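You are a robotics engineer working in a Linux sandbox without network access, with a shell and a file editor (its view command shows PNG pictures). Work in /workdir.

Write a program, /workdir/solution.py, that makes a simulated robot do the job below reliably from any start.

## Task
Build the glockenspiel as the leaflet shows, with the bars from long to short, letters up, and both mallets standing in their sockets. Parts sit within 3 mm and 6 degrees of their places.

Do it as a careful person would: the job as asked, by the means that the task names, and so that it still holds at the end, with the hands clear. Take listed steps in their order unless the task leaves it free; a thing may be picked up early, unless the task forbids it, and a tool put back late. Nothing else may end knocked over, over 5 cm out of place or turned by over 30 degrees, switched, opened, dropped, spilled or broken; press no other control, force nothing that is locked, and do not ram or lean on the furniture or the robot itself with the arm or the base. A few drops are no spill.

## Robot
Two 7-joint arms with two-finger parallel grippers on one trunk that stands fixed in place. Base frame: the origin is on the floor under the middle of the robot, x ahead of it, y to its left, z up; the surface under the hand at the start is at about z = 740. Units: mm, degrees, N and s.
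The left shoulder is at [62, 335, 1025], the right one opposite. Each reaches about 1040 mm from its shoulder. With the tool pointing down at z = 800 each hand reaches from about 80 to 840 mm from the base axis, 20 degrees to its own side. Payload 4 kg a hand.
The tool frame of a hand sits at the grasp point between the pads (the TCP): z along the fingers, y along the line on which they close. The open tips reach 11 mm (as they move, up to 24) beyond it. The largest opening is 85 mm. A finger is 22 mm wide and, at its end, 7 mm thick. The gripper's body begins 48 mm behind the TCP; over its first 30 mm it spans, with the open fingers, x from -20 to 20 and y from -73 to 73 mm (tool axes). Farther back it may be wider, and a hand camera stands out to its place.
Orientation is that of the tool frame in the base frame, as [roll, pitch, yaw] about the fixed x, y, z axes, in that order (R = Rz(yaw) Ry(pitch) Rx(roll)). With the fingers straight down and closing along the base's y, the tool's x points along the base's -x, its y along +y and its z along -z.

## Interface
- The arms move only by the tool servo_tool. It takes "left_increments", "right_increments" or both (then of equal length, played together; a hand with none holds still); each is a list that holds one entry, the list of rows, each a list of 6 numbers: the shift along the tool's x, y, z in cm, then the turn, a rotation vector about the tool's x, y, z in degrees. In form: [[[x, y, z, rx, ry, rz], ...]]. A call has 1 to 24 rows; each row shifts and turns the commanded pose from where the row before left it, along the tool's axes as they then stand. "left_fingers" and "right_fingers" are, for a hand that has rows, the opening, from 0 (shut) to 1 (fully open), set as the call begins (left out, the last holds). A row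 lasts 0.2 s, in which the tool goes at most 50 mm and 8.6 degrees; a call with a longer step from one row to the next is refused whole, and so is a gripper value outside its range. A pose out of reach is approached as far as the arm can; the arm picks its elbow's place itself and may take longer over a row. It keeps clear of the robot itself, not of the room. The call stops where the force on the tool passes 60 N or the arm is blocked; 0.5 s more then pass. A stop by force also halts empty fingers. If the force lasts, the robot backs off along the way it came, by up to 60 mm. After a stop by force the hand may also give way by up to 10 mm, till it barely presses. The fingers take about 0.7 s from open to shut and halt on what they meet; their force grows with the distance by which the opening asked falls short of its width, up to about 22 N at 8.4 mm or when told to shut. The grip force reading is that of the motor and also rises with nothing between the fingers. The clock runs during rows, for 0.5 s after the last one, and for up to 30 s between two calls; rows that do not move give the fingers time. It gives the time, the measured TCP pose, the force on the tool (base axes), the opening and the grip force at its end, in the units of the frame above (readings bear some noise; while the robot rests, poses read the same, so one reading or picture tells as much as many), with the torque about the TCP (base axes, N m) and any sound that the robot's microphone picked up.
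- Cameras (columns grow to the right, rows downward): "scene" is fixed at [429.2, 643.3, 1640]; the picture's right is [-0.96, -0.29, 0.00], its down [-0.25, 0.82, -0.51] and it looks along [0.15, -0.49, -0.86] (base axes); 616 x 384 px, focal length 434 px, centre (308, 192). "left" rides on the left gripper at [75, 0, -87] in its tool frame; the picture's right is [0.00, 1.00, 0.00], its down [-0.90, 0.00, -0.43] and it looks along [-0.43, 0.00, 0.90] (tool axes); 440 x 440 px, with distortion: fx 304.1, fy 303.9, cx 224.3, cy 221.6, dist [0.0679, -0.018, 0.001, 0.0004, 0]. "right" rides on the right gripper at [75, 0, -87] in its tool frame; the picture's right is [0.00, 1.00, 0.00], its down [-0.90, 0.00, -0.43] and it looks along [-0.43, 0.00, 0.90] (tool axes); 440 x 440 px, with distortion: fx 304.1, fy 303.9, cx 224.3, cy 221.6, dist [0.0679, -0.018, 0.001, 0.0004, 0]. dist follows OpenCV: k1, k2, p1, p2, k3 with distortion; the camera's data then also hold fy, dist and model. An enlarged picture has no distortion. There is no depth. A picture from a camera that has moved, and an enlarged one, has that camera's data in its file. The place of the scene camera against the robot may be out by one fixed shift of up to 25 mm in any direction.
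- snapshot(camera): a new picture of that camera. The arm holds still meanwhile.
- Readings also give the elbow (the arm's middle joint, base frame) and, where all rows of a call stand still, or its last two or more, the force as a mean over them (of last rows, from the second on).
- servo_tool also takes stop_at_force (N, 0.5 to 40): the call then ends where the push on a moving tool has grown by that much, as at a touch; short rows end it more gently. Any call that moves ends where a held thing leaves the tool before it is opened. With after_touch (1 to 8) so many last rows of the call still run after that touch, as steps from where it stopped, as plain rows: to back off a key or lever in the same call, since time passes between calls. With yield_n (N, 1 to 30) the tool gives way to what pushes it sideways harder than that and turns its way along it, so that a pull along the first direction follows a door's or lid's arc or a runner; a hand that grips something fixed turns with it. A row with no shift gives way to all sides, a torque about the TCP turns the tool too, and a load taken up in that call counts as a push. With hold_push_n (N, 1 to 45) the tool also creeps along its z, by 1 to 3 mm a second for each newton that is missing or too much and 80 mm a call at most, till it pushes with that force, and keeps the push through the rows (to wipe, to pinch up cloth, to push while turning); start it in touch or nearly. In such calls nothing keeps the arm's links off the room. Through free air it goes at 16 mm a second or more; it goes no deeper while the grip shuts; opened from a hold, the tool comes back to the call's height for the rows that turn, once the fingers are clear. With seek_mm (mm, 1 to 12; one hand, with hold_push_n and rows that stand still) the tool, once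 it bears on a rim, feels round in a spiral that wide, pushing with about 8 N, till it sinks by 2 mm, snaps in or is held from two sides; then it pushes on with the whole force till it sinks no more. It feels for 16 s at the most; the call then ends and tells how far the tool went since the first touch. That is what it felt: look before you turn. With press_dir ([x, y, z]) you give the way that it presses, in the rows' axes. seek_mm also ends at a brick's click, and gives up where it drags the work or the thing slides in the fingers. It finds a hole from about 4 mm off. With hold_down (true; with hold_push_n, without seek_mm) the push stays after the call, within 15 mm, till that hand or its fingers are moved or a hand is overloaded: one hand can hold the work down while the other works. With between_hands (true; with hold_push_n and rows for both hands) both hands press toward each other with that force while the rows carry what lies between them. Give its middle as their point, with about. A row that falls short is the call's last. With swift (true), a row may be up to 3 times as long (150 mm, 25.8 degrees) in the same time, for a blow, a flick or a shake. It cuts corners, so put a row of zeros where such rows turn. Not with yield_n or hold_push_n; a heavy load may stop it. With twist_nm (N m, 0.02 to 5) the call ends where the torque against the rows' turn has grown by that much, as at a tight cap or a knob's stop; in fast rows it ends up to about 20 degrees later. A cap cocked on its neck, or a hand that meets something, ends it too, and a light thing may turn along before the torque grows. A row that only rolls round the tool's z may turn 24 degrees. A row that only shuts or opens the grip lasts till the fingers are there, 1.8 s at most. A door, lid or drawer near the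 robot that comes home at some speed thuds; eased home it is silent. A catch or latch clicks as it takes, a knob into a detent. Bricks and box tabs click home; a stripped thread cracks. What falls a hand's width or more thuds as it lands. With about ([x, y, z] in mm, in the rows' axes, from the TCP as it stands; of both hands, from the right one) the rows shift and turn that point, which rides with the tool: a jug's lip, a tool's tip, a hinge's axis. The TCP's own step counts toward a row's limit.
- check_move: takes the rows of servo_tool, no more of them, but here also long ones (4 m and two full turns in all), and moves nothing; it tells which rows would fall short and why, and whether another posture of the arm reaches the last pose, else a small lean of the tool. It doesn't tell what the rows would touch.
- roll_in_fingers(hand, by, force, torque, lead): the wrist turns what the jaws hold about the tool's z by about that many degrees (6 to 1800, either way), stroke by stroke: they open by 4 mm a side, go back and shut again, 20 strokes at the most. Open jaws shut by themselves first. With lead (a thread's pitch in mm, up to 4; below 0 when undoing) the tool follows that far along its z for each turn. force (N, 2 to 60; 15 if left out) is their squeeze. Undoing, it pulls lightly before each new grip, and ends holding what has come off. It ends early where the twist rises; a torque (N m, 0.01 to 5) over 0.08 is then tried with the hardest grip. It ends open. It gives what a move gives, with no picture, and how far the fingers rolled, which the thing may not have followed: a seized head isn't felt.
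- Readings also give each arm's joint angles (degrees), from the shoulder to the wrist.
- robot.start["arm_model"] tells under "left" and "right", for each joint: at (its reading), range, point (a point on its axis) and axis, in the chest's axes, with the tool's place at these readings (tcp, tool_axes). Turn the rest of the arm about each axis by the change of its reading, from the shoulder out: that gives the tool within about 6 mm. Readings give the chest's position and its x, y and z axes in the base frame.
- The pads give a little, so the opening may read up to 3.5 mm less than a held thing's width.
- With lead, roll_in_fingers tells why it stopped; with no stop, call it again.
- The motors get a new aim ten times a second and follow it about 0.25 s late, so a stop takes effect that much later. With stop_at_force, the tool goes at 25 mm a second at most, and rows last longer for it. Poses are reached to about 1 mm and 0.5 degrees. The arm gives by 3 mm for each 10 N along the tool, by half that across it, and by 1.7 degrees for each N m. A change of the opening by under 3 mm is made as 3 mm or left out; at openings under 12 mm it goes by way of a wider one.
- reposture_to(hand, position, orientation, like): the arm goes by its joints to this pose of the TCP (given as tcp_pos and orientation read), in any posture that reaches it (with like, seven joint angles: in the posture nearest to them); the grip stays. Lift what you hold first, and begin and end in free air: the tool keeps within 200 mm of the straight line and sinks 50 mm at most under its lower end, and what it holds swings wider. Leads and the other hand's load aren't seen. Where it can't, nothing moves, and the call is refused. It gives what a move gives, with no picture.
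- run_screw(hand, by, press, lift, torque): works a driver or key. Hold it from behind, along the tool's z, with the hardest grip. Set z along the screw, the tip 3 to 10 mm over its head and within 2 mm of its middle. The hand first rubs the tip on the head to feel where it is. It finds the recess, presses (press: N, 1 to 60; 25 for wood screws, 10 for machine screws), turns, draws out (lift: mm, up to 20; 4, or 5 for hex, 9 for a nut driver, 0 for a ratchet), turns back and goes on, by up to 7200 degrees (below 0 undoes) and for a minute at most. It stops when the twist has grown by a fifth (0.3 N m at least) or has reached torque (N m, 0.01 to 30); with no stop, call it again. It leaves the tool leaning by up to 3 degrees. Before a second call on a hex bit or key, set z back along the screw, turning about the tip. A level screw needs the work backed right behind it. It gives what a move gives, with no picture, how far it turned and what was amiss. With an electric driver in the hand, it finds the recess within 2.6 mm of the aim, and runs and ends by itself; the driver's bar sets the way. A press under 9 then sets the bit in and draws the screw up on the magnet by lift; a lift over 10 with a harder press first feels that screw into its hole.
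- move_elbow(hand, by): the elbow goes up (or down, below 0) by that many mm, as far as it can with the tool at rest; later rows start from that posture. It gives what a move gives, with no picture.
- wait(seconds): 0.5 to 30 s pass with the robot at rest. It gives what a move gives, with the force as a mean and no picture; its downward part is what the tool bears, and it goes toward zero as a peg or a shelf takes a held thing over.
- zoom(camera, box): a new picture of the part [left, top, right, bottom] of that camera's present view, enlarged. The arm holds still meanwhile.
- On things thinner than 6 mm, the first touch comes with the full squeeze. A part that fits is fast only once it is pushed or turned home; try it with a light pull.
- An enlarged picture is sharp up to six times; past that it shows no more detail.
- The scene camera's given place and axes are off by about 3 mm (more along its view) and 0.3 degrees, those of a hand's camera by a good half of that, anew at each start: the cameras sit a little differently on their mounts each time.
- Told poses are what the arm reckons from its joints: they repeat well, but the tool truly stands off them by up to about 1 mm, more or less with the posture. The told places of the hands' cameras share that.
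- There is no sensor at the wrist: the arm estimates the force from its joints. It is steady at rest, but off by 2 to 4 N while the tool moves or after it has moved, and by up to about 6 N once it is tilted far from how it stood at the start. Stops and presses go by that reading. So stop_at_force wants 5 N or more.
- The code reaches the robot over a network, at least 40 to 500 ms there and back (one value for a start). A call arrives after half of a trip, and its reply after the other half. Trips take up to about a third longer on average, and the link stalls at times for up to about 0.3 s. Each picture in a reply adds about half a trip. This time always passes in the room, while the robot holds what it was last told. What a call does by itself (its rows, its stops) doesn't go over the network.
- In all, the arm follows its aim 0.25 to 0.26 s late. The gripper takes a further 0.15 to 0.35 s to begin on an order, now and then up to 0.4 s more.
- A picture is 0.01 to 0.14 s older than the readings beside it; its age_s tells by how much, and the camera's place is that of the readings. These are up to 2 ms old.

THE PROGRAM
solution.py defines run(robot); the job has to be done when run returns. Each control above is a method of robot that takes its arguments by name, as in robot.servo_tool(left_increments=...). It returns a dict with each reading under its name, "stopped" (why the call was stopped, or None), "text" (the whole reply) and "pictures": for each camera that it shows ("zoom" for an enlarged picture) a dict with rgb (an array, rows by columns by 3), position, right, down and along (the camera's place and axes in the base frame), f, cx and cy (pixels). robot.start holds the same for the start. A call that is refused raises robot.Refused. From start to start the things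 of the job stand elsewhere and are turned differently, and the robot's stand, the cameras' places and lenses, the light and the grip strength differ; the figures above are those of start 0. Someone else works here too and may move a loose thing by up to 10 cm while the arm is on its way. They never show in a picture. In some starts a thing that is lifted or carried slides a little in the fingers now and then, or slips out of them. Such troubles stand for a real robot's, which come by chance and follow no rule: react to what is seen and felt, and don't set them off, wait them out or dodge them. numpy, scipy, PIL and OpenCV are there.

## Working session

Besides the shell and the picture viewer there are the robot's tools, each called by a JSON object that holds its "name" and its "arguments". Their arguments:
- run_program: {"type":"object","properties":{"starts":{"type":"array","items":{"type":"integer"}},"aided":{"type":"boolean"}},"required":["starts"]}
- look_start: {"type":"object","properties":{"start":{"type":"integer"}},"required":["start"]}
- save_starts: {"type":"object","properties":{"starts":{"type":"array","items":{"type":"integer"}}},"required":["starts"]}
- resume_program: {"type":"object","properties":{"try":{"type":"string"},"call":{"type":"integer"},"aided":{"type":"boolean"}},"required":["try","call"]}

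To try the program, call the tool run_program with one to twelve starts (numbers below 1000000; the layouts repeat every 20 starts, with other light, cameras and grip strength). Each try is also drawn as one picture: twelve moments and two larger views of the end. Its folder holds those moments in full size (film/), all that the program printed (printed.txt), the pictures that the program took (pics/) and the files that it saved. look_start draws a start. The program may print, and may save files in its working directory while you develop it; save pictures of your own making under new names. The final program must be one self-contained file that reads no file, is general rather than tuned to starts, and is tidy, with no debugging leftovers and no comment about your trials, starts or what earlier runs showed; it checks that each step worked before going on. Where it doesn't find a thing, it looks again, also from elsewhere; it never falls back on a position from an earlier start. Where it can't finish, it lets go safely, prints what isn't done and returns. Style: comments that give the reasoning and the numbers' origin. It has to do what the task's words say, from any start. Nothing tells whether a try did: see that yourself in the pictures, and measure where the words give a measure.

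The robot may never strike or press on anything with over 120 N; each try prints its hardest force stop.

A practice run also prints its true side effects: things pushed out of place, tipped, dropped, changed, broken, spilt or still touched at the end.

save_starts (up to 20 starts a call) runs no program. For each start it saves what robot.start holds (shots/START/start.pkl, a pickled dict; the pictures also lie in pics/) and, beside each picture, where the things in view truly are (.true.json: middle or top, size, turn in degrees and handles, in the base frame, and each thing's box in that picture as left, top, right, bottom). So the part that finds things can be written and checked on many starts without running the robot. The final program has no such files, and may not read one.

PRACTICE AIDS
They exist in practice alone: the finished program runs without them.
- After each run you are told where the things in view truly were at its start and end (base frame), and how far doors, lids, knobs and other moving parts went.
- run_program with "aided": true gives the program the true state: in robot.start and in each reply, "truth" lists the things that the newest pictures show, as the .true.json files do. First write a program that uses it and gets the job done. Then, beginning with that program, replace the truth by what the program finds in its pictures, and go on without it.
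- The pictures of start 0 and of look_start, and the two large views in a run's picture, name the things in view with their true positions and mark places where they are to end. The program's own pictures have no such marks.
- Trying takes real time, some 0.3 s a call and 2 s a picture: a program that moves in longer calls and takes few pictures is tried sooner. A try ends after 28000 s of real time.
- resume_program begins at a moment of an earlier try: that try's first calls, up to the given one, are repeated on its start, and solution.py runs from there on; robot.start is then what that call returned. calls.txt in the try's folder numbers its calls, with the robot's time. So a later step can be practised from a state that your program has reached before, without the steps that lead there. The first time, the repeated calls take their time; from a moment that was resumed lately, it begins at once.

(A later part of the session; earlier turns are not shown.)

View /workdir/tmp/a.png

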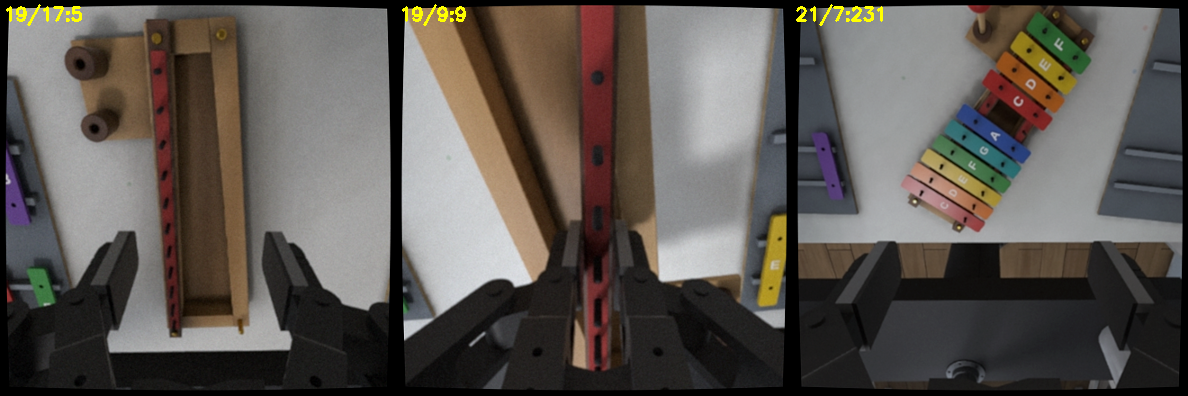

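```bash
cd /workdir && wc -l src/*.py && cat build.sh && cat src/1_parts.py
```

```text
  320 src/1_parts.py
  296 src/2_vision.py
  206 src/3_arm.py
  688 src/4_build.py
  124 src/debug.py
 1634 total
#!/bin/bash
# build.sh [dev [run start call]]
cd /workdir; cat src/[1-9]_*.py > solution.py
[ "$1" = dev ] && cat src/debug.py >> solution.py
[ -n "$2" ] && echo "RESUME = ('/workdir/runs/$(printf %03d $2)_start$3', $4)" >> solution.py
python3 -m py_compile solution.py
"""Builds the glockenspiel in the leaflet's order: two pin rails, eleven bars, two mallets.

Every fit has about half a millimetre of play, less than the error of the cameras' mounts.  So
the hand that holds a part also looks at it and at its place in one picture: the errors are the
same for both and drop out of the short move that is left.

Units are mm, degrees and N.  A pose is a 4 x 4 matrix.  A part's x runs along its length, its y
across it, where the fingers close, and its z up.
"""
from contextlib import contextmanager
from itertools import product

import cv2
import numpy as np
from scipy.spatial.transform import Rotation

TABLE = 740.0           # height of the table, from the robot's description
MAT, RIBS = 6.0, 14.0   # tops of the mats and of the ribs that the parts lie on, over the table

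# The kit's sizes, measured in enlarged pictures taken from several sides.
PITCH = 24.5                                    # from pin to pin
WALL_TOP, DOWEL_TOP, DOWEL_X = 30.5, 47.0, 141.6
SOCKETS, SOCKET_TOP, SOCKET_DEPTH = ((85.15, 77.5), (129.85, 77.5)), 38.0, 31.0
RAIL_TOP, FELT_TOP, PIN_TOP = 12.0, 13.9, 29.0  # over the rail's underside
BAR_WIDTH, BAR_THICK = 20.0, 4.0
NODE = 0.276                                    # a bar's holes lie this share of its length off its middle
HEAD_AT, HEAD_RADIUS, SHAFT_RADIUS = 165.0, 9.4, 3.0    # from the mallet's tip
SPREAD = NODE * 5 / PITCH                       # slope of a rail: each bar is 5 mm shorter than the last
RAIL_Y = NODE * 105                             # half the rails' distance under the middle bar

# Hue (degrees), its tolerance, and the ranges of saturation and brightness, once the table is white.
COLOURS = {
    'red': (1, 9, (.42, 1.1), (.1, 9)), 'orange': (26, 8, (.64, 1.1), (.2, 9)),
    'yellow': (49, 9, (.55, 1.1), (.2, 9)), 'green': (125, 22, (.33, 1.1), (.12, 9)),
    'teal': (184, 15, (.42, 1.1), (.12, 9)), 'blue': (222, 13, (.42, 1.1), (.12, 9)),
    'purple': (267, 20, (.33, 1.1), (.12, 9)), 'pale': (36, 14, (.13, .5), (.3, 9)),
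    'brown': (15, 16, (.14, .75), (.08, .52)), 'dark': (0, 999, (-1, 2), (-1, .24)),
    'vivid': (0, 999, (.27, 1.1), (.1, 9)),
}
# Mixes of red, green and blue that fall off outwards at an edge; all zero stands for any change.
WARM, DARK, LIGHT, ANY = (.7, 0, -.7), (-.58, -.58, -.58), (.58, .58, .58), (0, 0, 0)


# ---------------------------------------------------------------- poses

def pose(x=0.0, y=0.0, z=0.0, yaw=0.0, pitch=0.0, roll=0.0):
    out = np.eye(4)
    out[:3, :3] = Rotation.from_euler('xyz', [roll, pitch, yaw], degrees=True).as_matrix()
    out[:3, 3] = x, y, z
    return out


def nudge(step):
    """The pose of a shift and a rotation vector, given as six numbers."""
    out = pose(*step[:3])
    out[:3, :3] = Rotation.from_rotvec(step[3:], degrees=True).as_matrix()
    return out


def offset(a, b):
    """The six numbers that nudge pose a onto pose b, in a's axes."""
    d = np.linalg.inv(a) @ b
    return np.r_[d[:3, 3], Rotation.from_matrix(d[:3, :3]).as_rotvec(degrees=True)]


def apply(at, points):
    return np.asarray(points, float) @ at[:3, :3].T + at[:3, 3]


def raised(at, height):
    return pose(z=height) @ at


def heading(at):
    """Where x points on the table.  Taken from y, which stays level however far a hand leans."""
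    level = np.cross(at[:3, 1], [0, 0, 1 if at[2, 2] > 0 else -1])
    return np.degrees(np.arctan2(level[1], level[0]))


def levelled(at):
    """The pose without its slope and its roll."""
    return pose(*at[:3, 3], np.degrees(np.arctan2(at[1, 0], at[0, 0])))


def squared(at):
    """The pose that a hand comes in square to.  The pads put a small roll right, and at more than
    25 degrees a knuckle would meet the table."""
    roll, pitch, yaw = Rotation.from_matrix(at[:3, :3]).as_euler('xyz', degrees=True)
    return pose(*at[:3, 3], yaw, pitch, np.clip(roll, -25, 25) if abs(roll) > 10 else 0)


def aslant(at):
    """Whether a part slopes or rolls by twice as much as two wide views can tell."""
    return (np.abs(at[2, :2]) > np.sin(np.radians((6, 15)))).any()


def wrap(angle):
    return (angle + 180) % 360 - 180


def unit(v):
    v = np.asarray(v, float)
    return v / (np.linalg.norm(v, axis=-1, keepdims=True) + 1e-12)


# ---------------------------------------------------------------- shapes of the parts
# An outline is an array with a row per point: place, tangent, outward direction, colour mix.

def box(x, y, z, at=np.eye(4)):
    """A solid from its three spans, as (pose of its middle, half sizes)."""
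    spans = np.array([x, y, z], float)
    return at @ pose(*spans.mean(1)), np.abs(spans[:, 1] - spans[:, 0]) / 2


def line(a, b, outward, mix, gap=3.0):
    a, b = np.array(a, float), np.array(b, float)
    n = max(2, int(np.linalg.norm(b - a) / gap))
    points = a + (b - a) * ((np.arange(n) + .5) / n)[:, None]
    return np.hstack([points, np.tile(np.r_[unit(b - a), outward, mix], (n, 1))])


def arc(centre, radius, mix, n, start=(1, 0, 0), normal=(0, 0, 1), span=360):
    """Part of a circle, reaching equally far to both sides of the direction `start`."""
    u = unit(start)
    v = np.cross(unit(normal), u)
    a = np.radians(span * ((np.arange(n) + .5) / n - .5))[:, None]
    radial = np.cos(a) * u + np.sin(a) * v
    return np.hstack([np.array(centre) + radius * radial, np.cos(a) * v - np.sin(a) * u, radial, np.tile(mix, (n, 1))])


def rod(a, b, radius, eye, mix, gap=3.0):
    """The two flanks of a cylinder as the eye sees them."""
    a, b = np.array(a, float), np.array(b, float)
    side = unit(np.cross(b - a, eye - a))
    return np.vstack([line(a + s * radius * side, b + s * radius * side, s * side, mix, gap) for s in (1, -1)])


def slab(half_x, half_y, low, high, eye, mix, corner=1.0):
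    """Rim of a plate.  Where the eye sees a side face, that face's lower edge is the rim."""
    rows = []
    for s in (1, -1):
        z = low if s * eye[1] > half_y else high
        rows.append(line((corner - half_x, s * half_y, z), (half_x - corner, s * half_y, z), (0, s, 0), mix))
        z = low if s * eye[0] > half_x else high
        rows.append(line((s * half_x, corner - half_y, z), (s * half_x, half_y - corner, z), (s, 0, 0), mix, 1.0))
    return np.vstack(rows)


def moved(outline, at):
    turn = at[:3, :3].T
    return np.hstack([apply(at, outline[:, :3]), outline[:, 3:6] @ turn, outline[:, 6:9] @ turn, outline[:, 9:]])


def tint(colour):
    """The mix that measures how much of this colour a pixel has, whatever its grey."""
    rgb = cv2.cvtColor(np.float32([[[COLOURS[colour][0], 1, 1]]]), cv2.COLOR_HSV2RGB)[0, 0]
    return unit(rgb - rgb.mean())


class Shape:
    """solids: boxes that hide what is behind them.  patches: (colour, boxes), as seen from above.
    rests: heights of the origin when it lies on ribs, table or mat.  slope: its pitch on the table.
    flips, depth: the headings of a hand that takes it, and how far its tips go under the origin.
    landing: its pose as it is let go, in the axes of the pose that it then settles in."""
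    solids = patches = holes = ()
    pinned, flips, slope, landing = False, (0, 180), 0.0, np.eye(4)

    def outline(self, eye):
        raise NotImplementedError

    def outline_at(self, at, eye, fitted=False):
        """Once a part is fitted, pins fill its holes and hide their rims."""
        rims = [] if fitted else [arc((x, 0, self.hole_top), self.hole_radius, self.hole_mix, 12) for x, _, _ in self.holes]
        return moved(np.vstack([self.outline(apply(np.linalg.inv(at), eye)), *rims]), at)

    @property
    def ends(self):
        reach = [middle[0, 3] + s * half[0] for middle, half in self.solids for s in (1, -1)]
        return np.array([(min(reach), 0, 0), (max(reach), 0, 0)])

    def solids_at(self, at):
        return [(at @ middle, half) for middle, half in self.solids]


class Bar(Shape):
    """Origin in the middle of the underside; x towards the top of the letter."""
    width, depth, turns, rests = BAR_WIDTH, 4.5, np.arange(0, 180, 3), (RIBS, 0, MAT)

    def __init__(self, index):
        self.index, self.length = index, 130 - 5 * index
        self.colour = ('red', 'orange', 'yellow', 'green', 'teal', 'blue', 'purple')[index % 7]
        self.letter = 'CDEFGAB'[index % 7]
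        self.name = f'{self.length} mm {self.colour} bar'
        self.holes = np.array([(s * NODE * self.length, 0, 0) for s in (1, -1)])
        self.hole_top, self.hole_radius, self.hole_mix = BAR_THICK, 2.45, -tint(self.colour)
        self.solids = [box((-self.length / 2, self.length / 2), (-10, 10), (0, BAR_THICK))]
        self.patches = [(self.colour, self.solids)]
        # Its place on the frame, with the letter upright for a player who has the long bars on the left.
        self.seat = pose((index - 5) * PITCH, 0, WALL_TOP + FELT_TOP, yaw=90)

    def outline(self, eye):
        return slab(self.length / 2, BAR_WIDTH / 2, .3, BAR_THICK - .3, eye, tint(self.colour), corner=3)


class Rail(Shape):
    """Origin in the middle of the underside.  The two rails are alike, and so are their ends."""
    name, width, turns, rests = 'pin rail', 13.8, np.arange(0, 180, 1.5), (RIBS, 0, MAT)
    depth = -2          # the tips have to stay over the wall that the rail comes to lie on
    pins, pinned = np.arange(-5, 6) * PITCH * np.hypot(1, SPREAD), True
    holes = np.array([(s * DOWEL_X * np.hypot(1, SPREAD), 0, 0) for s in (1, -1)])
    hole_top, hole_radius, hole_mix = RAIL_TOP, 3.25, DARK
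    solids = [box((-152.5, 152.5), (-6.9, 6.9), (0, RAIL_TOP))]
    patches = [('red', [box((-134.8, 134.8), (-5, 5), (RAIL_TOP, FELT_TOP))])]
    seats = [pose(0, s * RAIL_Y, WALL_TOP, yaw=-s * np.degrees(np.arctan(SPREAD))) for s in (1, -1)]

    def outline(self, eye):
        rows = [slab(134.8, 5, RAIL_TOP, FELT_TOP, eye, tint('red'))]
        for x in self.pins:
            away = np.array([x - eye[0], -eye[1], 0]) + 1e-6
            rows.append(arc((x, 0, PIN_TOP - 1.3), 1.9, DARK, 5, away, span=150))    # under the tip's chamfer
            rows.append(rod((x, 0, FELT_TOP), (x, 0, PIN_TOP - 2), 1.9, eye, DARK))
        return np.vstack(rows)


class RailByPin(Rail):
    """A rail that is taken by its middle pin, which is free whatever lies beside the rail."""
    width, flips, depth = 3.8, (90, 270), -FELT_TOP - 2


class FallenRail(Shape):
    """A rail on its side, with the pins along y.  Origin under the middle of its wooden body."""
    width = 3.8         # it is taken by its middle pin
    name, turns, rests, pinned = 'fallen pin rail', np.arange(0, 360, 1.5), (RIBS, 0, MAT), True
    rail = pose(0, -RAIL_TOP / 2, Rail.width / 2, roll=-90)     # the upright rail's axes
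    solids = Rail().solids_at(rail)
    # Set on the edge of its base, 20 degrees short of upright (it would tip over at 43), it rights itself.
    landing = pose(0, Rail.width / 2, roll=-20) @ pose(0, -Rail.width / 2) @ np.linalg.inv(rail)
    patches = [('brown', solids), ('dark', [box((x - 2, x + 2), (9, 23), (5, 9)) for x in Rail.pins])]

    def outline(self, eye):
        body = slab(152.5, RAIL_TOP / 2, .3, Rail.width - .3, eye, WARM)
        body[np.abs(body[:, 6]) > .5, 9:] = ANY     # the ends are often grey with glare
        rows = [body[body[:, 7] < .5]]      # the felt blurs the pins' side
        root, tip, z = FELT_TOP - RAIL_TOP / 2, PIN_TOP - RAIL_TOP / 2, Rail.width / 2
        for x in Rail.pins:
            rows += [rod((x, root + 2, z), (x, tip - 2, z), 1.9, eye, DARK), line((x - 1, tip, z), (x + 1, tip, z), (0, 1, 0), DARK)]
        return np.vstack(rows)


class Mallet(Shape):
    """Origin on the shaft, at the grip; x towards the head."""
    name, width, depth, turns = 'mallet', 2 * SHAFT_RADIUS, 9.5, np.arange(0, 360, 2)
    rests, slope = (RIBS + SHAFT_RADIUS, 6.9, MAT + 6.9), -2.2      # off the ribs, the head props the shaft up
    tip, head = np.array([-100.0, 0, 0]), np.array([HEAD_AT - 100, 0, 0])    # held near its balance point
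    # The solids are inscribed in shaft and head, or they would hide the mallet's own outline.
    solids = [box((tip[0] + 4, head[0]), (-2, 2), (-2, 2)), box((head[0] - 5.4, head[0] + 5.4), (-5.4, 5.4), (-5.4, 5.4))]
    patches = [('pale', [box((tip[0], head[0] - 10), (-3, 3), (-1, 1))]),
               ('red', [box((head[0] - 8, head[0] + 8), (-8, 8), (-1, 1))])]

    def outline(self, eye):
        sight = self.head - eye
        ball = arc(self.head, HEAD_RADIUS, tint('red'), 36, np.cross(sight, (0, 1, 0)), sight)
        end = self.tip + (.7, 0, 0)                 # the tip is rounded off
        far_side = np.cross((1, 0, 0), np.cross(eye - end, (1, 0, 0))) * np.sign(end[0] - eye[0])
        cap = arc(end, SHAFT_RADIUS - .2, ANY, 12, far_side, (1, 0, 0), span=110)
        cap[:, 6:9] = (-1, 0, 0)
        return np.vstack([ball, cap, rod(self.tip + (2, 0, 0), self.head - (12, 0, 0), SHAFT_RADIUS, eye, ANY)])


class Foot(Shape):
    """The lower end of an upright mallet, as far as it shows.  Origin on its axis, at the top of the socket."""
    name = "mallet's foot"

    def outline(self, eye):
        return np.vstack([arc((0, 0, .6), SHAFT_RADIUS - .1, LIGHT, 16, eye * (1, 1, 0), span=150),
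                          rod((0, 0, 1), (0, 0, 12), SHAFT_RADIUS, eye, LIGHT, 1.0)])


class Frame(Shape):
    """The frame and what has been put on it.  Origin on the table, under the middle bar; x towards
    the short bars, y towards the sockets."""
    name, turns, rests = 'frame', np.arange(0, 360, 3), (0,)

    def __init__(self):
        self.fitted = []        # (part, its pose on the frame)

    @property
    def solids(self):
        walls = [box((-152, 152), (-6.5 * s, 10.2 * s), (-WALL_TOP, -.5), seat) for s, seat in zip((1, -1), Rail.seats)]
        return walls + self.posts + [solid for part, at in self.fitted for solid in part.solids_at(at)]

    @property
    def posts(self):
        return [box((x - 7, x + 7), (y - 7, y + 7), (SOCKET_TOP - 18, SOCKET_TOP - 1)) for x, y in SOCKETS]

    @property
    def patches(self):
        trough_and_plate = [box((-152, 152), (-28, 28), (0, 5)), box((74, 142), (28, 92), (0, 5))]
        return [('vivid', self.solids + trough_and_plate)]

    def outline(self, eye):
        rows = []
        for s, bare in ((1, len(self.fitted) < 1), (-1, len(self.fitted) < 2)):
            for end, out, mix in ((152.7, 1, WARM), (133, -1, LIGHT)):
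                y = RAIL_Y - SPREAD * s * end - 8
                rows.append(line((s * end, -y, WALL_TOP - .2), (s * end, y, WALL_TOP - .2), (s * out, 0, 0), mix, 1.5))
            # The sockets' plate blurs a wall's outer edge, and a rail covers its inner one.
            for ends, y, out, mix in (((-151, 70 if s > 0 else 151), 10.7, 1, WARM), ((-131, 131), -7, -1, LIGHT))[:1 + bare]:
                a, b = ((x, s * (RAIL_Y - SPREAD * x + y), WALL_TOP - .2) for x in ends)
                rows.append(line(a, b, (0, s * out, 0), mix))
        for x, y in SOCKETS:
            away = np.array([x - eye[0], y - eye[1], 0])
            rows.append(arc((x, y, SOCKET_TOP), 10.3, DARK, 18, away, span=190))
            if not any(np.allclose(at[:2, 3], (x, y)) for _, at in self.fitted):
                rows.append(arc((x, y, SOCKET_TOP - .5), 3.7, DARK, 12))
        # Bars and mallets have play, which would blur a close measurement.
        kinds = (Rail, Bar) if eye[2] > 300 else Rail
        return np.vstack(rows + [part.outline_at(at, eye, fitted=True) for part, at in self.fitted if isinstance(part, kinds)])
```

```bash
cd /workdir && cat src/2_vision.py
```

```text
# ---------------------------------------------------------------- seeing

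def finger_reach(opening):
    """How far the finger tips stand beyond the TCP; they swing back on an arc as they open."""
    return float(np.interp(opening, [0, 20, 30, 43, 60, 85], [24.2, 24.0, 23.4, 22.2, 19.2, 11.0]))


def gripper_solids(tool, opening):
    """Pads, finger backs, links and palm, a little enlarged, for what they hide from the camera."""
    tip, gap = finger_reach(opening), opening / 2
    solids = [box((-21, 21), (-75, 75), (-78, -47), tool)]
    for s in (1, -1):
        solids += [box((-11.5, 11.5), (s * (gap + .3), s * (gap + 8)), (tip - 38, tip + .5), tool),
                   box((-9, 9), (s * (gap + 3), s * (gap + 18)), (tip - 50, tip - 6), tool),
                   box((-16, 16), (s * (gap / 2 + 3), s * (gap + 48)), (-48, tip - 42), tool)]
    return solids


class Picture:
    """A hand camera's picture as a plain pinhole view, with the colour cast taken out."""

    def __init__(self, shot, white, blockers):
        self.f, self.centre = shot['f'], np.array([shot['cx'], shot['cy']], float)
        rgb = np.asarray(shot['rgb'])
        if shot.get('dist') is not None:
            lens = np.array([[self.f, 0, shot['cx']], [0, shot.get('fy', self.f), shot['cy']], [0, 0, 1]])
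            ideal = lens.copy()
            ideal[1, 1] = self.f
            maps = cv2.initUndistortRectifyMap(lens, np.array(shot['dist']), None, ideal, rgb.shape[1::-1], cv2.CV_32F)
            rgb = cv2.remap(rgb, *maps, cv2.INTER_CUBIC)
        self.rgb = (rgb / (255 * white)).astype(np.float32)
        self.size = np.array(rgb.shape[1::-1])
        self.eye = np.array(shot['position'], float)
        self.axes = np.array([shot['right'], shot['down'], shot['along']], float)
        self.blockers = blockers
        self.stale = []         # places that this picture shows a part at, which has since gone
        self.hsv = cv2.cvtColor(cv2.GaussianBlur(self.rgb, (0, 0), .7), cv2.COLOR_RGB2HSV)

    def project(self, points):
        local = (points - self.eye) @ self.axes.T
        return self.centre + self.f * local[..., :2] / np.maximum(local[..., 2:], 1)

    def sample(self, image, points):
        """The image's values at a 2-D array of points in space."""
        return cv2.remap(image, self.project(points).astype(np.float32), None, cv2.INTER_LINEAR)

    def slid(self, at, height):
        """The pose at another height on the same line of sight."""
        return pose(*(height - at[2, 3]) * (self.eye - at[:3, 3]) / (self.eye[2] - at[2, 3])) @ at

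    def likeness(self, colour):
        """For each pixel, from 0 to 1, how well it has this colour."""
        hue, spread, *ranges = COLOURS[colour]
        like = np.clip(2 - np.abs(wrap(self.hsv[..., 0] - hue)) / spread * 1.5, 0, 1)
        for channel, (low, high) in zip((1, 2), ranges):
            value = self.hsv[..., channel]
            like *= np.clip(np.minimum(value - low, high - value) / .08 + .5, 0, 1)
        return like.astype(np.float32)

    def shows(self, points, solids=()):
        """Which points lie inside the picture with none of the solids in the line of sight."""
        uv = self.project(points)
        clear = ((uv > 8) & (uv < self.size - 9)).all(1)
        start = points + 2 * unit(self.eye - points)    # off the surface that the point itself lies on
        for middle, half in [*self.blockers, *solids]:
            back = np.linalg.inv(middle)
            a = apply(back, start)
            ray = apply(back, self.eye) - a + 1e-9
            near, far = np.sort([(-half - a) / ray, (half - a) / ray], axis=0)
            clear &= np.maximum(near.max(1), 0) > np.minimum(far.min(1), 1)
        return clear

    def edges(self, shape, at, solids):
        """Visible outline points: in the shape's axes, in the picture, their outward normals, their mixes."""
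        outline = shape.outline_at(at, self.eye)
        outline = outline[self.shows(outline[:, :3], [*solids, *shape.solids_at(at)])]
        points = outline[:, :3]
        uv = self.project(points)
        normal = unit(self.project(points + .1 * outline[:, 3:6]) - uv)[:, ::-1] * (1, -1)
        normal *= np.sign(((self.project(points + .1 * outline[:, 6:9]) - uv) * normal).sum(1))[:, None]
        return apply(np.linalg.inv(at), points), uv, normal, outline[:, 9:]


def contrast(fall, mix):
    """Strength of an edge from the fall of red, green and blue across it."""
    return np.where(mix.any(-1), (fall * mix).sum(-1), .7 * np.linalg.norm(fall, axis=-1))


def search(picture, shape, count):
    """Rough poses (x, y, yaw): where the shape's colours fill its footprint and stop around it."""
    cell = 2.5
    xs, ys = np.arange(120, 950, cell), np.arange(-680, 680, cell)      # all that the arms can reach
    layers = []
    for colour, boxes in shape.patches:
        z = TABLE + shape.rests[0] + np.mean([middle[2, 3] for middle, _ in boxes])
        grid = np.stack([*np.meshgrid(xs, ys), np.full((len(ys), len(xs)), z)], -1)
        layers.append(picture.sample(cv2.GaussianBlur(picture.likeness(colour), (0, 0), .8), grid))
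    corners = np.array([(1, 1, 0), (1, -1, 0), (-1, -1, 0), (-1, 1, 0)])
    prints = [np.array([apply(middle, corners * half)[:, :2] for middle, half in boxes]) / cell
              for _, boxes in shape.patches]
    reach = int(max(np.linalg.norm(p, axis=2).max() for p in prints)) + 8
    best, best_turn = np.zeros_like(layers[0]), np.zeros_like(layers[0])
    for turn in shape.turns:
        score = 0
        for layer, quads in zip(layers, prints):
            inside = np.zeros((2 * reach + 1,) * 2, np.uint8)
            for quad in quads @ pose(yaw=turn)[:2, :2].T + reach:
                cv2.fillConvexPoly(inside, np.int32(np.round(quad * 16)), 1, shift=4)
            around = cv2.dilate(inside, np.ones((9, 9), np.uint8)) - cv2.dilate(inside, np.ones((3, 3), np.uint8))
            score = score + cv2.filter2D(layer, -1, np.float32(inside / inside.sum() - around / around.sum()),
                                         borderType=cv2.BORDER_CONSTANT) / len(layers)
        best_turn[score > best] = turn
        best = np.maximum(best, score)
    found = []
    while len(found) < count and best.max() > .2:       # a fifth of a clean match is worth a closer look
        row, column = np.unravel_index(best.argmax(), best.shape)
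        found.append(pose(xs[column], ys[row], TABLE + shape.rests[0], best_turn[row, column]))
        for quad in prints[0] @ found[-1][:2, :2].T + (column, row):    # the next one has to lie elsewhere
            cv2.fillConvexPoly(best, np.int32(quad), 0)
            cv2.polylines(best, [np.int32(quad)], True, 0, 7)
    if isinstance(shape, FallenRail):       # its shadow is as dark as its pins
        found += [at @ pose(yaw=180) for at in found]
    return found


def stepped(at, steps, points):
    """Where a shape's points come to lie for each of many steps (rows of six numbers) from a pose."""
    turns = at[:3, :3] @ Rotation.from_rotvec(steps[:, 3:], degrees=True).as_matrix()
    return points @ turns.transpose(0, 2, 1) + apply(at, steps[:, :3])[:, None]


def edge_scores(picture, shape, at, steps, solids=()):
    """For each step from the pose, from 0 to 1, how much contrast there is on the outline."""
    points, _, normal, mix = picture.edges(shape, at, solids)
    if len(points) < 10:
        return np.zeros(len(steps))
    keep = slice(None, None, len(points) // 200 + 1)
    uv = picture.project(stepped(at, steps, points[keep])).astype(np.float32)
    soft = cv2.GaussianBlur(picture.rgb, (0, 0), 1.3)
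    inner, outer = (cv2.remap(soft, uv + np.float32(s * normal[keep]), None, cv2.INTER_LINEAR, borderMode=cv2.BORDER_REPLICATE)
                    for s in (-1.5, 1.5))
    return np.tanh(np.maximum(contrast(inner - outer, mix[keep]), 0) / .08).mean(1)     # no strong edge outvotes the rest


def colour_scores(picture, shape, at, steps):
    """For each step from the pose, how well the shape's colours reach up to its rim and stop there."""
    along, ends = np.linspace(-1, 1, 12), np.linspace(-.7, .7, 4)
    kinds = [np.array([(x, y, 1) for x in along for y in (-1, 1)]), np.array([(x, y, 1) for x in (-1, 1) for y in ends])]
    score = np.zeros(len(steps))
    for colour, boxes in shape.patches:
        layer = cv2.GaussianBlur(picture.likeness(colour), (0, 0), 1.5)
        for rim in kinds:       # sides and ends count alike
            inner, outer = (np.vstack([apply(middle, rim * (half + (grow, grow, 0))) for middle, half in boxes]) for grow in (-2, 3))
            seen = picture.shows(apply(at, outer))
            if seen.any():
                score += (picture.sample(layer, stepped(at, steps, inner[seen]))
                          - picture.sample(layer, stepped(at, steps, outer[seen]))).mean(1)
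    return score / (2 * len(shape.patches))


def align(picture, shape, at, ranges, solids=()):
    """Tries a grid of poses within +- ranges (six numbers); gives the one with most contrast on the outline."""
    points, uv, _, _ = picture.edges(shape, at, solids)
    if len(points) < 10:
        return at
    axes = []
    for k, span in enumerate(ranges):       # steps that move the outline by about two pixels
        speed = np.percentile(np.linalg.norm(picture.project(apply(at @ nudge(np.eye(6)[k]), points)) - uv, axis=1), 80)
        axes.append(np.linspace(-span, span, 2 * min(int(np.ceil(span * speed / 2)), 14) + 1))
    steps = np.stack(np.meshgrid(*axes), -1).reshape(-1, 6)
    return at @ nudge(steps[edge_scores(picture, shape, at, steps, solids).argmax()])


def fit(picture, shape, at, doubts, solids=()):
    """Pulls the outline onto the nearest edges.  doubts: how far off each of the six numbers may be.
    Gives the pose and its quality: the share of the visible outline that then lies on an edge.  The long
    sides alone would also match a part that is shifted or longer, so ends and holes are counted apart."""
    start, prior = at, 1 / np.maximum(doubts, 1e-3) ** 2
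    soft = cv2.GaussianBlur(picture.rgb, (0, 0), .6)
    for window in (4, 3, 2.5, 2.5, 2.5):    # pixels searched to each side
        points, uv, normal, mix = picture.edges(shape, at, solids)
        if len(points) < 25:
            return start, 0.0
        ticks = np.arange(-window - 1, window + 1.01, .25)
        profile = cv2.remap(soft, np.float32(uv[:, None] + normal[:, None] * ticks[:, None]), None, cv2.INTER_CUBIC)
        strength, ticks = contrast(profile[:, :-8] - profile[:, 8:], mix[:, None]), ticks[4:-4]
        peak = strength.argmax(1)
        found = (strength.max(1) > .025) & (peak > 0) & (peak < len(ticks) - 1)     # stands out from the grain
        before, top, after = (strength[np.arange(len(peak)), np.clip(peak + k, 0, len(ticks) - 1)] for k in (-1, 0, 1))
        gaps = ticks[peak] + .125 * (after - before) / np.maximum(2 * top - before - after, 1e-6)
        slopes = np.transpose([((picture.project(apply(at @ nudge(step), points)) - uv) * normal).sum(1) / .01
                               for step in np.eye(6) * .01])
        step = np.zeros(6)
        for _ in range(8):      # stray edges lose their weight; neighbours err together, so each counts as 1 pixel
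            weights = found / (1 + ((gaps - slopes @ step) / (window / 5)) ** 2)
            step = np.linalg.solve(slopes.T * weights @ slopes + np.diag(prior),
                                   slopes.T * weights @ gaps - prior * offset(start, at))
        at = at @ nudge(step)
    play = .5 * np.hypot(slopes[:, 0], slopes[:, 1])        # half a millimetre, in pixels
    good = found & (np.abs(gaps - slopes @ step) < .5 + play)
    crosswise = np.abs(slopes[:, 0]) > np.abs(slopes[:, 1])
    return at, float(min(good[kind].sum() / max(kind.sum(), 8) for kind in (crosswise, ~crosswise)))


def refine(picture, shape, at, ranges, doubts, solids=()):
    """Grid search, then fit.  A row of pins also matches one pin farther on, so that is tried too."""
    shifts = (0, PITCH, -PITCH) if shape.pinned else (0,)
    return max((fit(picture, shape, align(picture, shape, at @ pose(x), ranges, solids), doubts, solids) for x in shifts),
               key=lambda found: found[1] + edge_scores(picture, shape, found[0], np.zeros((1, 6)), solids)[0])


def filled(picture, shape, at, solids=()):
    """The share of the shape's visible top that has its main colour, in its worst third."""
    colour, boxes = shape.patches[0]
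    spots = np.stack(np.meshgrid(np.linspace(-.9, .9, 15), (-.5, .5), 1, indexing='ij'), -1).reshape(-1, 3)
    points = np.vstack([apply(at @ middle, spots * half) for middle, half in boxes])
    points = points[picture.shows(points, solids)]
    if len(points) < 6:
        return 0.0
    like = picture.sample(picture.likeness(colour), points[None])[0]
    return float(min(third.mean() for third in np.array_split(like, 3)))


def letter_side(picture, bar, at):
    """+1 or -1: whether the top of the bar's letter points along x or against it.  0: no letter shows."""
    up, left = np.meshgrid(np.arange(9, -9, -.25), np.arange(8, -8, -.25), indexing='ij')
    patch = picture.sample(picture.rgb, apply(at, np.stack([up, left, np.full_like(up, BAR_THICK)], -1)))
    # White strokes show best in the channel that the bar lacks.  Whatever is wider than 6 mm is glare.
    ink = cv2.morphologyEx(cv2.GaussianBlur(patch.min(2), (0, 0), 1), cv2.MORPH_TOPHAT, np.ones((25, 25)))
    drawn = cv2.putText(np.zeros((80, 80), np.uint8), bar.letter, (15, 60), cv2.FONT_HERSHEY_SIMPLEX, 2, 255, 9)
    x, y, width, height = cv2.boundingRect(drawn)
    letter = cv2.resize(np.float32(drawn[y:y + height, x:x + width]), (round(47.5 * width / height), 44))     # 11 mm high
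    letter = cv2.GaussianBlur(np.pad(letter, 6), (0, 0), 2)
    upright, turned = (cv2.matchTemplate(ink, view, cv2.TM_CCOEFF_NORMED).max() for view in (letter, letter[::-1, ::-1].copy()))
    return 0 if max(upright, turned) < .55 else 1 if upright >= turned else -1


def rating(picture, shape, at, quality):
    """A match's quality, lowered for wrong colours and for what is hidden: that may be something else."""
    in_view = picture.shows(shape.outline_at(at, picture.eye)[:, :3]).mean()
    return quality * (1 + in_view) / 2 * min(filled(picture, shape, at) / .5, 1)


def locate(picture, shape, count=3):
    """The poses at which this picture shows the shape lying flat, as (rating, pose)."""
    found = []
    for rough in search(picture, shape, count):
        tries = []
        for rest in shape.rests:
            ranges = (20, 20, 0, 0, 0, 6) if isinstance(shape, Frame) else (14, 6, 0, 0, 0, 3)  # tall walls blur a footprint
            tries.append(refine(picture, shape, picture.slid(rough, TABLE + rest), ranges, (5, 5, 3, 0, 0, 3)))
            if tries[-1][1] > .85:
                break
        # One view hardly tells the height, so the ribs get the benefit of the doubt.
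        at, quality = max(tries, key=lambda t: t[1] + .15 * (t is tries[0]))
        found.append((rating(picture, shape, at, quality), at))
    return [(score, at) for score, at in found if score > .6]


def hunt(pictures, shape, count=4):
    """The poses at which two pictures agree on the shape, at any height and slope, as (rating, pose).
    Random poses are drawn along the first picture's line of sight, then again and again round the best ones."""
    found, random = [], np.random.default_rng(0)
    for rough in search(pictures[0], shape, count):
        sight = offset(rough, pictures[0].slid(rough, rough[2, 3] + 1))
        swing = np.degrees(2 / np.ptp(shape.ends[:, 0]))        # what moves an end by a millimetre
        roll = 20 if isinstance(shape, Bar) else 0 if isinstance(shape, Mallet) else 6
        steps = (random.normal(size=(4000, 6)) * (12, 2, 0, roll, 12 * swing, 4 * swing)
                 + np.outer(random.uniform(0, 70, 4000) - shape.rests[0], sight))       # up to the tops of the pins
        at = rough
        for _ in range(12):
            scores = [colour_scores(picture, shape, at, steps) + edge_scores(picture, shape, at, steps) for picture in pictures]
            score = np.mean(scores, 0) + np.min(scores, 0)      # a match in one picture alone is worth little
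            # Flat is likelier than aslant, and nothing lies in the table or floats over the pins.
            origin, up = stepped(at, steps, np.array([(0, 0, 0), (0, 0, 1)])).transpose(1, 0, 2)
            score -= .3 * np.linalg.norm((up - origin)[:, :2], axis=1)
            ends = stepped(at, steps, shape.ends)[..., 2].min(1) - TABLE
            score -= np.abs(ends - np.clip(ends, -4, 65)) / 10
            best = steps[np.argsort(-score)[:60]]
            start, at = at, at @ nudge(best[0])
            best = np.array([offset(at, start @ nudge(step)) for step in best])
            steps = random.multivariate_normal(np.zeros(6), best.T @ best / len(best), 1000)
            steps[0] = 0
        scores = [rating(picture, shape, *fit(picture, shape, at, (1, 1, 1, 1, 1, 1))) for picture in pictures]
        found.append((np.mean(scores) * (min(scores) > .3), at if aslant(at) else levelled(at)))
    return found


def white_point(rgb):
    """The camera's colour cast, from the white table that fills the brighter part of a wide view."""
    pixels = np.asarray(rgb, float).reshape(-1, 3)
    level = pixels.min(1)
    white = np.median(pixels[(level >= np.percentile(level, 75)) & (level <= np.percentile(level, 95))], axis=0)
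    return white / white.mean()
```

```bash
cd /workdir && cat src/3_arm.py
```

```text
# ---------------------------------------------------------------- moving

DOWN = pose(roll=180)       # a tool that points down on a part, with its camera towards the part's x


class Setback(Exception):
    """A step did not work; the part is looked for and tried again."""


class FellShort(Setback):
    """An arm did not get to a pose."""


class Missing(Setback):
    """The whole table has been searched in vain."""


@contextmanager
def tolerated():
    """Reports a setback and goes on."""
    try:
        yield
    except Setback as setback:
        print(setback)


class Arm:
    CAMERA = np.array([75, 0, -87])     # in the tool's axes, from the robot's description
    # Balls (x, y, z, radius) in the tool's axes that stand for knuckles, body, camera and wrist.
    BULK = np.array([(0, 35, -45, 24), (0, -35, -45, 24), (0, 0, -90, 42), (80, 0, -95, 30),
                     (50, 0, -190, 40), (0, 0, -200, 50), (0, 0, -310, 55)])

    def __init__(self, robot, side):
        self.robot, self.side = robot, side
        model = robot.start['arm_model'][side]
        self.sense = np.sign(model['axis'][6][2])       # the arms are mirror images; the hands point down
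        self.read(robot.start)
        self.aim = self.tool            # the commanded pose, from which the rows of each call go on
        joints = np.array([*model['point'], model['tcp']])
        self.shoulder = robot.start['chest position'] + joints[1] @ robot.start['chest axes']
        self.upper, self.fore, self.hand = np.linalg.norm(np.diff(joints[[1, 3, 5, 7]], axis=0), axis=1)
        self.parking = pose(470, np.sign(self.shoulder[1]) * 460, TABLE + 260) @ DOWN    # high up before its shoulder
        self.white = white_point(robot.start['pictures'][side]['rgb'])
        self.mount = np.zeros(3)        # how far the camera is known to sit off its told place, in tool axes
        self.load = None                # (part, its pose in the tool's axes) while one is held

    def read(self, reply):
        roll, pitch, yaw = reply[f'{self.side}_orientation']
        self.tool = pose(*reply[f'{self.side}_tcp_pos'], yaw, pitch, roll)
        self.opening = reply[f'{self.side}_width']
        joints = reply[f'{self.side}_joint angles']
        self.bent_back = min(joints[1], joints[5]) < 0      # shoulder or wrist: their neighbours soon run out of turn
        self.last_joint = self.sense * joints[6]

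    def picture(self, shot):
        shot = dict(shot, position=shot['position'] + self.tool[:3, :3] @ self.mount)
        return Picture(shot, self.white, gripper_solids(self.tool, self.opening))

    def look(self, around=None):
        """A picture from this hand; or only the 80 pixels around a given one, enlarged."""
        if around is None:
            reply = self.robot.snapshot(camera=self.side)
        else:
            u, v = (int(c) for c in np.clip(around, 40, 399))
            reply = self.robot.zoom(camera=self.side, box=[u - 40, v - 40, u + 40, v + 40])
        if f'{self.side}_tcp_pos' in reply:
            self.read(reply)
        return self.picture(reply['pictures'][self.side if around is None else 'zoom'])

    def lower_camera(self, picture, error):
        """This picture, just taken, shows things too high by `error`.  Corrects it and all later ones."""
        self.mount += self.tool[:3, :3].T @ (0, 0, -error)
        picture.eye -= (0, 0, error)

    def wrist(self, tool):
        return apply(tool, (0, 0, -self.hand)) - self.shoulder

    def bearing(self, tool):
        x, y, _ = self.wrist(tool)
        return np.degrees(np.arctan2(y, x))

    def twist(self, tool, near=0.0):
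        """About what the last joint reads at this pose: the hand's heading against the arm's."""
        return near + wrap(heading(tool) - self.bearing(tool) - near)

    def strain(self, tool):
        """How awkward a pose is with the elbow up: 0 is easy, infinite is out of reach."""
        wrist = self.wrist(tool)
        span = np.linalg.norm(wrist)
        spare = self.upper + self.fore - span
        if spare < 14 or span < 255:        # the elbow bends from 2 to 145 degrees; this leaves a margin
            return np.inf
        out = wrist / span
        along = (self.upper ** 2 - self.fore ** 2 + span ** 2) / (2 * span)
        elbow = along * out + np.sqrt(self.upper ** 2 - along ** 2) * unit((0, 0, 1) - out[2] * out)
        forearm = unit(wrist - elbow)
        bend = np.degrees(np.arccos(forearm @ tool[:3, 2]))
        roll = np.degrees(np.arccos(np.clip(unit(np.cross(forearm, tool[:3, 2])) @ unit(np.cross((0, 0, 1), out)), -1, 1)))
        if bend > 110 or roll > 115:        # the wrist bends up to 117; more roll means passing its dead centre
            return np.inf
        # Near these limits the arm follows less exactly, or has to swing its elbow aside.
        return (max(0, 45 - spare) / 10 + max(0, 310 - span) / 30 + max(0, 30 - bend) / 10 + max(0, roll - 70) / 20
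                + max(0, abs(self.twist(tool)) - 135) / 15 + max(0, 60 - elbow[:2] @ unit(out[:2])) / 30)

    def way(self, a, b, stride, wound):
        """Evenly spaced poses from a to b, turning the way round that keeps the last joint in range."""
        wound = self.twist(a, wound)
        target = self.twist(b, wound)
        if abs(target) > max(190, abs(wound) + 5):      # the joint ends at 175, and the elbow's swing adds some 20
            target = wrap(target)
        swing = target - wound + wrap(self.bearing(b) - self.bearing(a))
        rest = offset(pose(yaw=swing) @ a, b)[3:]
        count = int(max(np.linalg.norm(b[:3, 3] - a[:3, 3]) / stride, (abs(swing) + np.linalg.norm(rest)) / 8)) + 1
        poses = []
        for t in np.arange(1, count + 1) / count:
            poses.append(pose(yaw=swing * t) @ a @ nudge(np.r_[0, 0, 0, rest * t]))
            poses[-1][:3, 3] = a[:3, 3] + t * (b[:3, 3] - a[:3, 3])
        return poses, target

    def servo(self, poses, opening=None, **options):
        """One call through these poses.  Gives why it stopped, or None."""
        rows = [(offset(a, b) / (10, 10, 10, 1, 1, 1)).tolist() for a, b in zip([self.aim, *poses], poses)]
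        options[f'{self.side}_increments'] = [rows]
        if opening is not None:
            options[f'{self.side}_fingers'] = float(np.clip(opening / 85, 0, 1))
        try:
            reply = self.robot.servo_tool(**options)
        except self.robot.Refused as refusal:
            raise Setback(f'the {self.side} arm refused a move: {refusal}')
        self.read(reply)
        aim, lag = poses[-1], offset(poses[-1], self.tool)
        give = 10 if 'stop_at_force' in options else 4      # an arm that presses on something lags without failing
        if reply['stopped'] or np.linalg.norm(lag[:3]) > give or np.linalg.norm(lag[3:]) > 2:
            # The robot takes its command back to where the tool got to on the way.
            nearest = min([self.aim, *poses], key=lambda p: np.linalg.norm(offset(p, self.tool) * (1, 1, 1, 5, 5, 5)))
            aim = nearest if np.linalg.norm(offset(nearest, self.tool)[3:]) < .6 else self.tool
            aim = aim.copy()
            aim[:3, 3] = self.tool[:3, 3]
        self.aim = aim
        return reply['stopped']

    def move(self, *goals, opening=None):
        """Through free air, by way of each goal."""
        poses, wound = [self.aim], self.last_joint
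        for goal in goals:
            more, wound = self.way(poses[-1], goal, 32 if self.load else 45, wound)
            poses += more
        calls = -(-(len(poses) - 1) // 24)
        for rows in np.array_split(np.array(poses[1:]), calls):
            stopped = self.servo(list(rows), opening)
            self.check_load()
            miss = offset(self.aim, rows[-1])
            if not stopped and 0.01 < np.linalg.norm(miss * (1, 1, 1, 3, 3, 3)) < 20:     # a small miss can be made up
                stopped = self.servo([rows[-1]])
            if stopped or not np.allclose(self.aim, rows[-1]):
                raise FellShort(f'the {self.side} arm fell short of a pose: {stopped or "out of reach"}')
        # After a stop the true command is known only to a millimetre; over many moves the readings tell it.
        self.aim = self.aim @ nudge(.2 * offset(self.aim, self.tool))

    def reposture(self, goal, like=None):
        """By the joints to this pose, into the posture nearest to `like`, or else the plain one with the elbow up."""
        like = like or (self.sense * self.bearing(goal), 10, 0, 100, 0, 70, self.sense * self.twist(goal))
        angles = Rotation.from_matrix(goal[:3, :3]).as_euler('xyz', degrees=True)
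        try:
            self.read(self.robot.reposture_to(hand=self.side, position=goal[:3, 3].tolist(), orientation=angles.tolist(),
                                              like=[float(angle) for angle in like]))
        except self.robot.Refused as refusal:
            raise FellShort(f'the {self.side} arm refused a posture: {refusal}')
        self.aim = self.tool
        self.check_load()

    def follow(self, poses, force=7):
        """Slowly through these poses.  Tells whether something was touched first."""
        for first in range(0, len(poses), 24):
            if self.servo(poses[first:first + 24], stop_at_force=force):
                return True
        return False

    def feel(self, goal, stride, force=7):
        return self.follow(self.way(self.aim, goal, stride, self.last_joint)[0], force)

    def creep(self, goal, points):
        """Comes down the last 4 mm to the goal in short steps and steers out the joints' sticking (up to
        1 mm), so that the given points of the load stand true.  Gives the correction, in base axes."""
        wanted, trim = apply(goal, points), np.eye(4)
        middle, arms = pose(*wanted.mean(0)), (wanted - wanted.mean(0))[:, :2]
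        for height in (4, 2, 0, 0, 0):
            if self.follow([trim @ raised(goal, height)]):
                self.check_load()
                raise Setback('something is in the way')
            errors = (wanted - apply(self.tool, points))[:, :2]
            if height == 0 and np.linalg.norm(errors, axis=1).max() < .55:      # the joints slip in steps of twice that
                break
            turn = np.degrees((arms[:, 0] * errors[:, 1] - arms[:, 1] * errors[:, 0]).sum() / ((arms ** 2).sum() + 1))
            trim = middle @ pose(*.5 * errors.mean(0), 0, yaw=.5 * turn) @ np.linalg.inv(middle) @ trim
        return trim

    def grip(self, opening):
        self.servo([self.aim], opening)

    def check_load(self):
        if self.load and self.opening < self.load[0].width / 2:
            part, self.load = self.load[0], None
            raise Setback(f'the {part.name} slipped out of the fingers')
```

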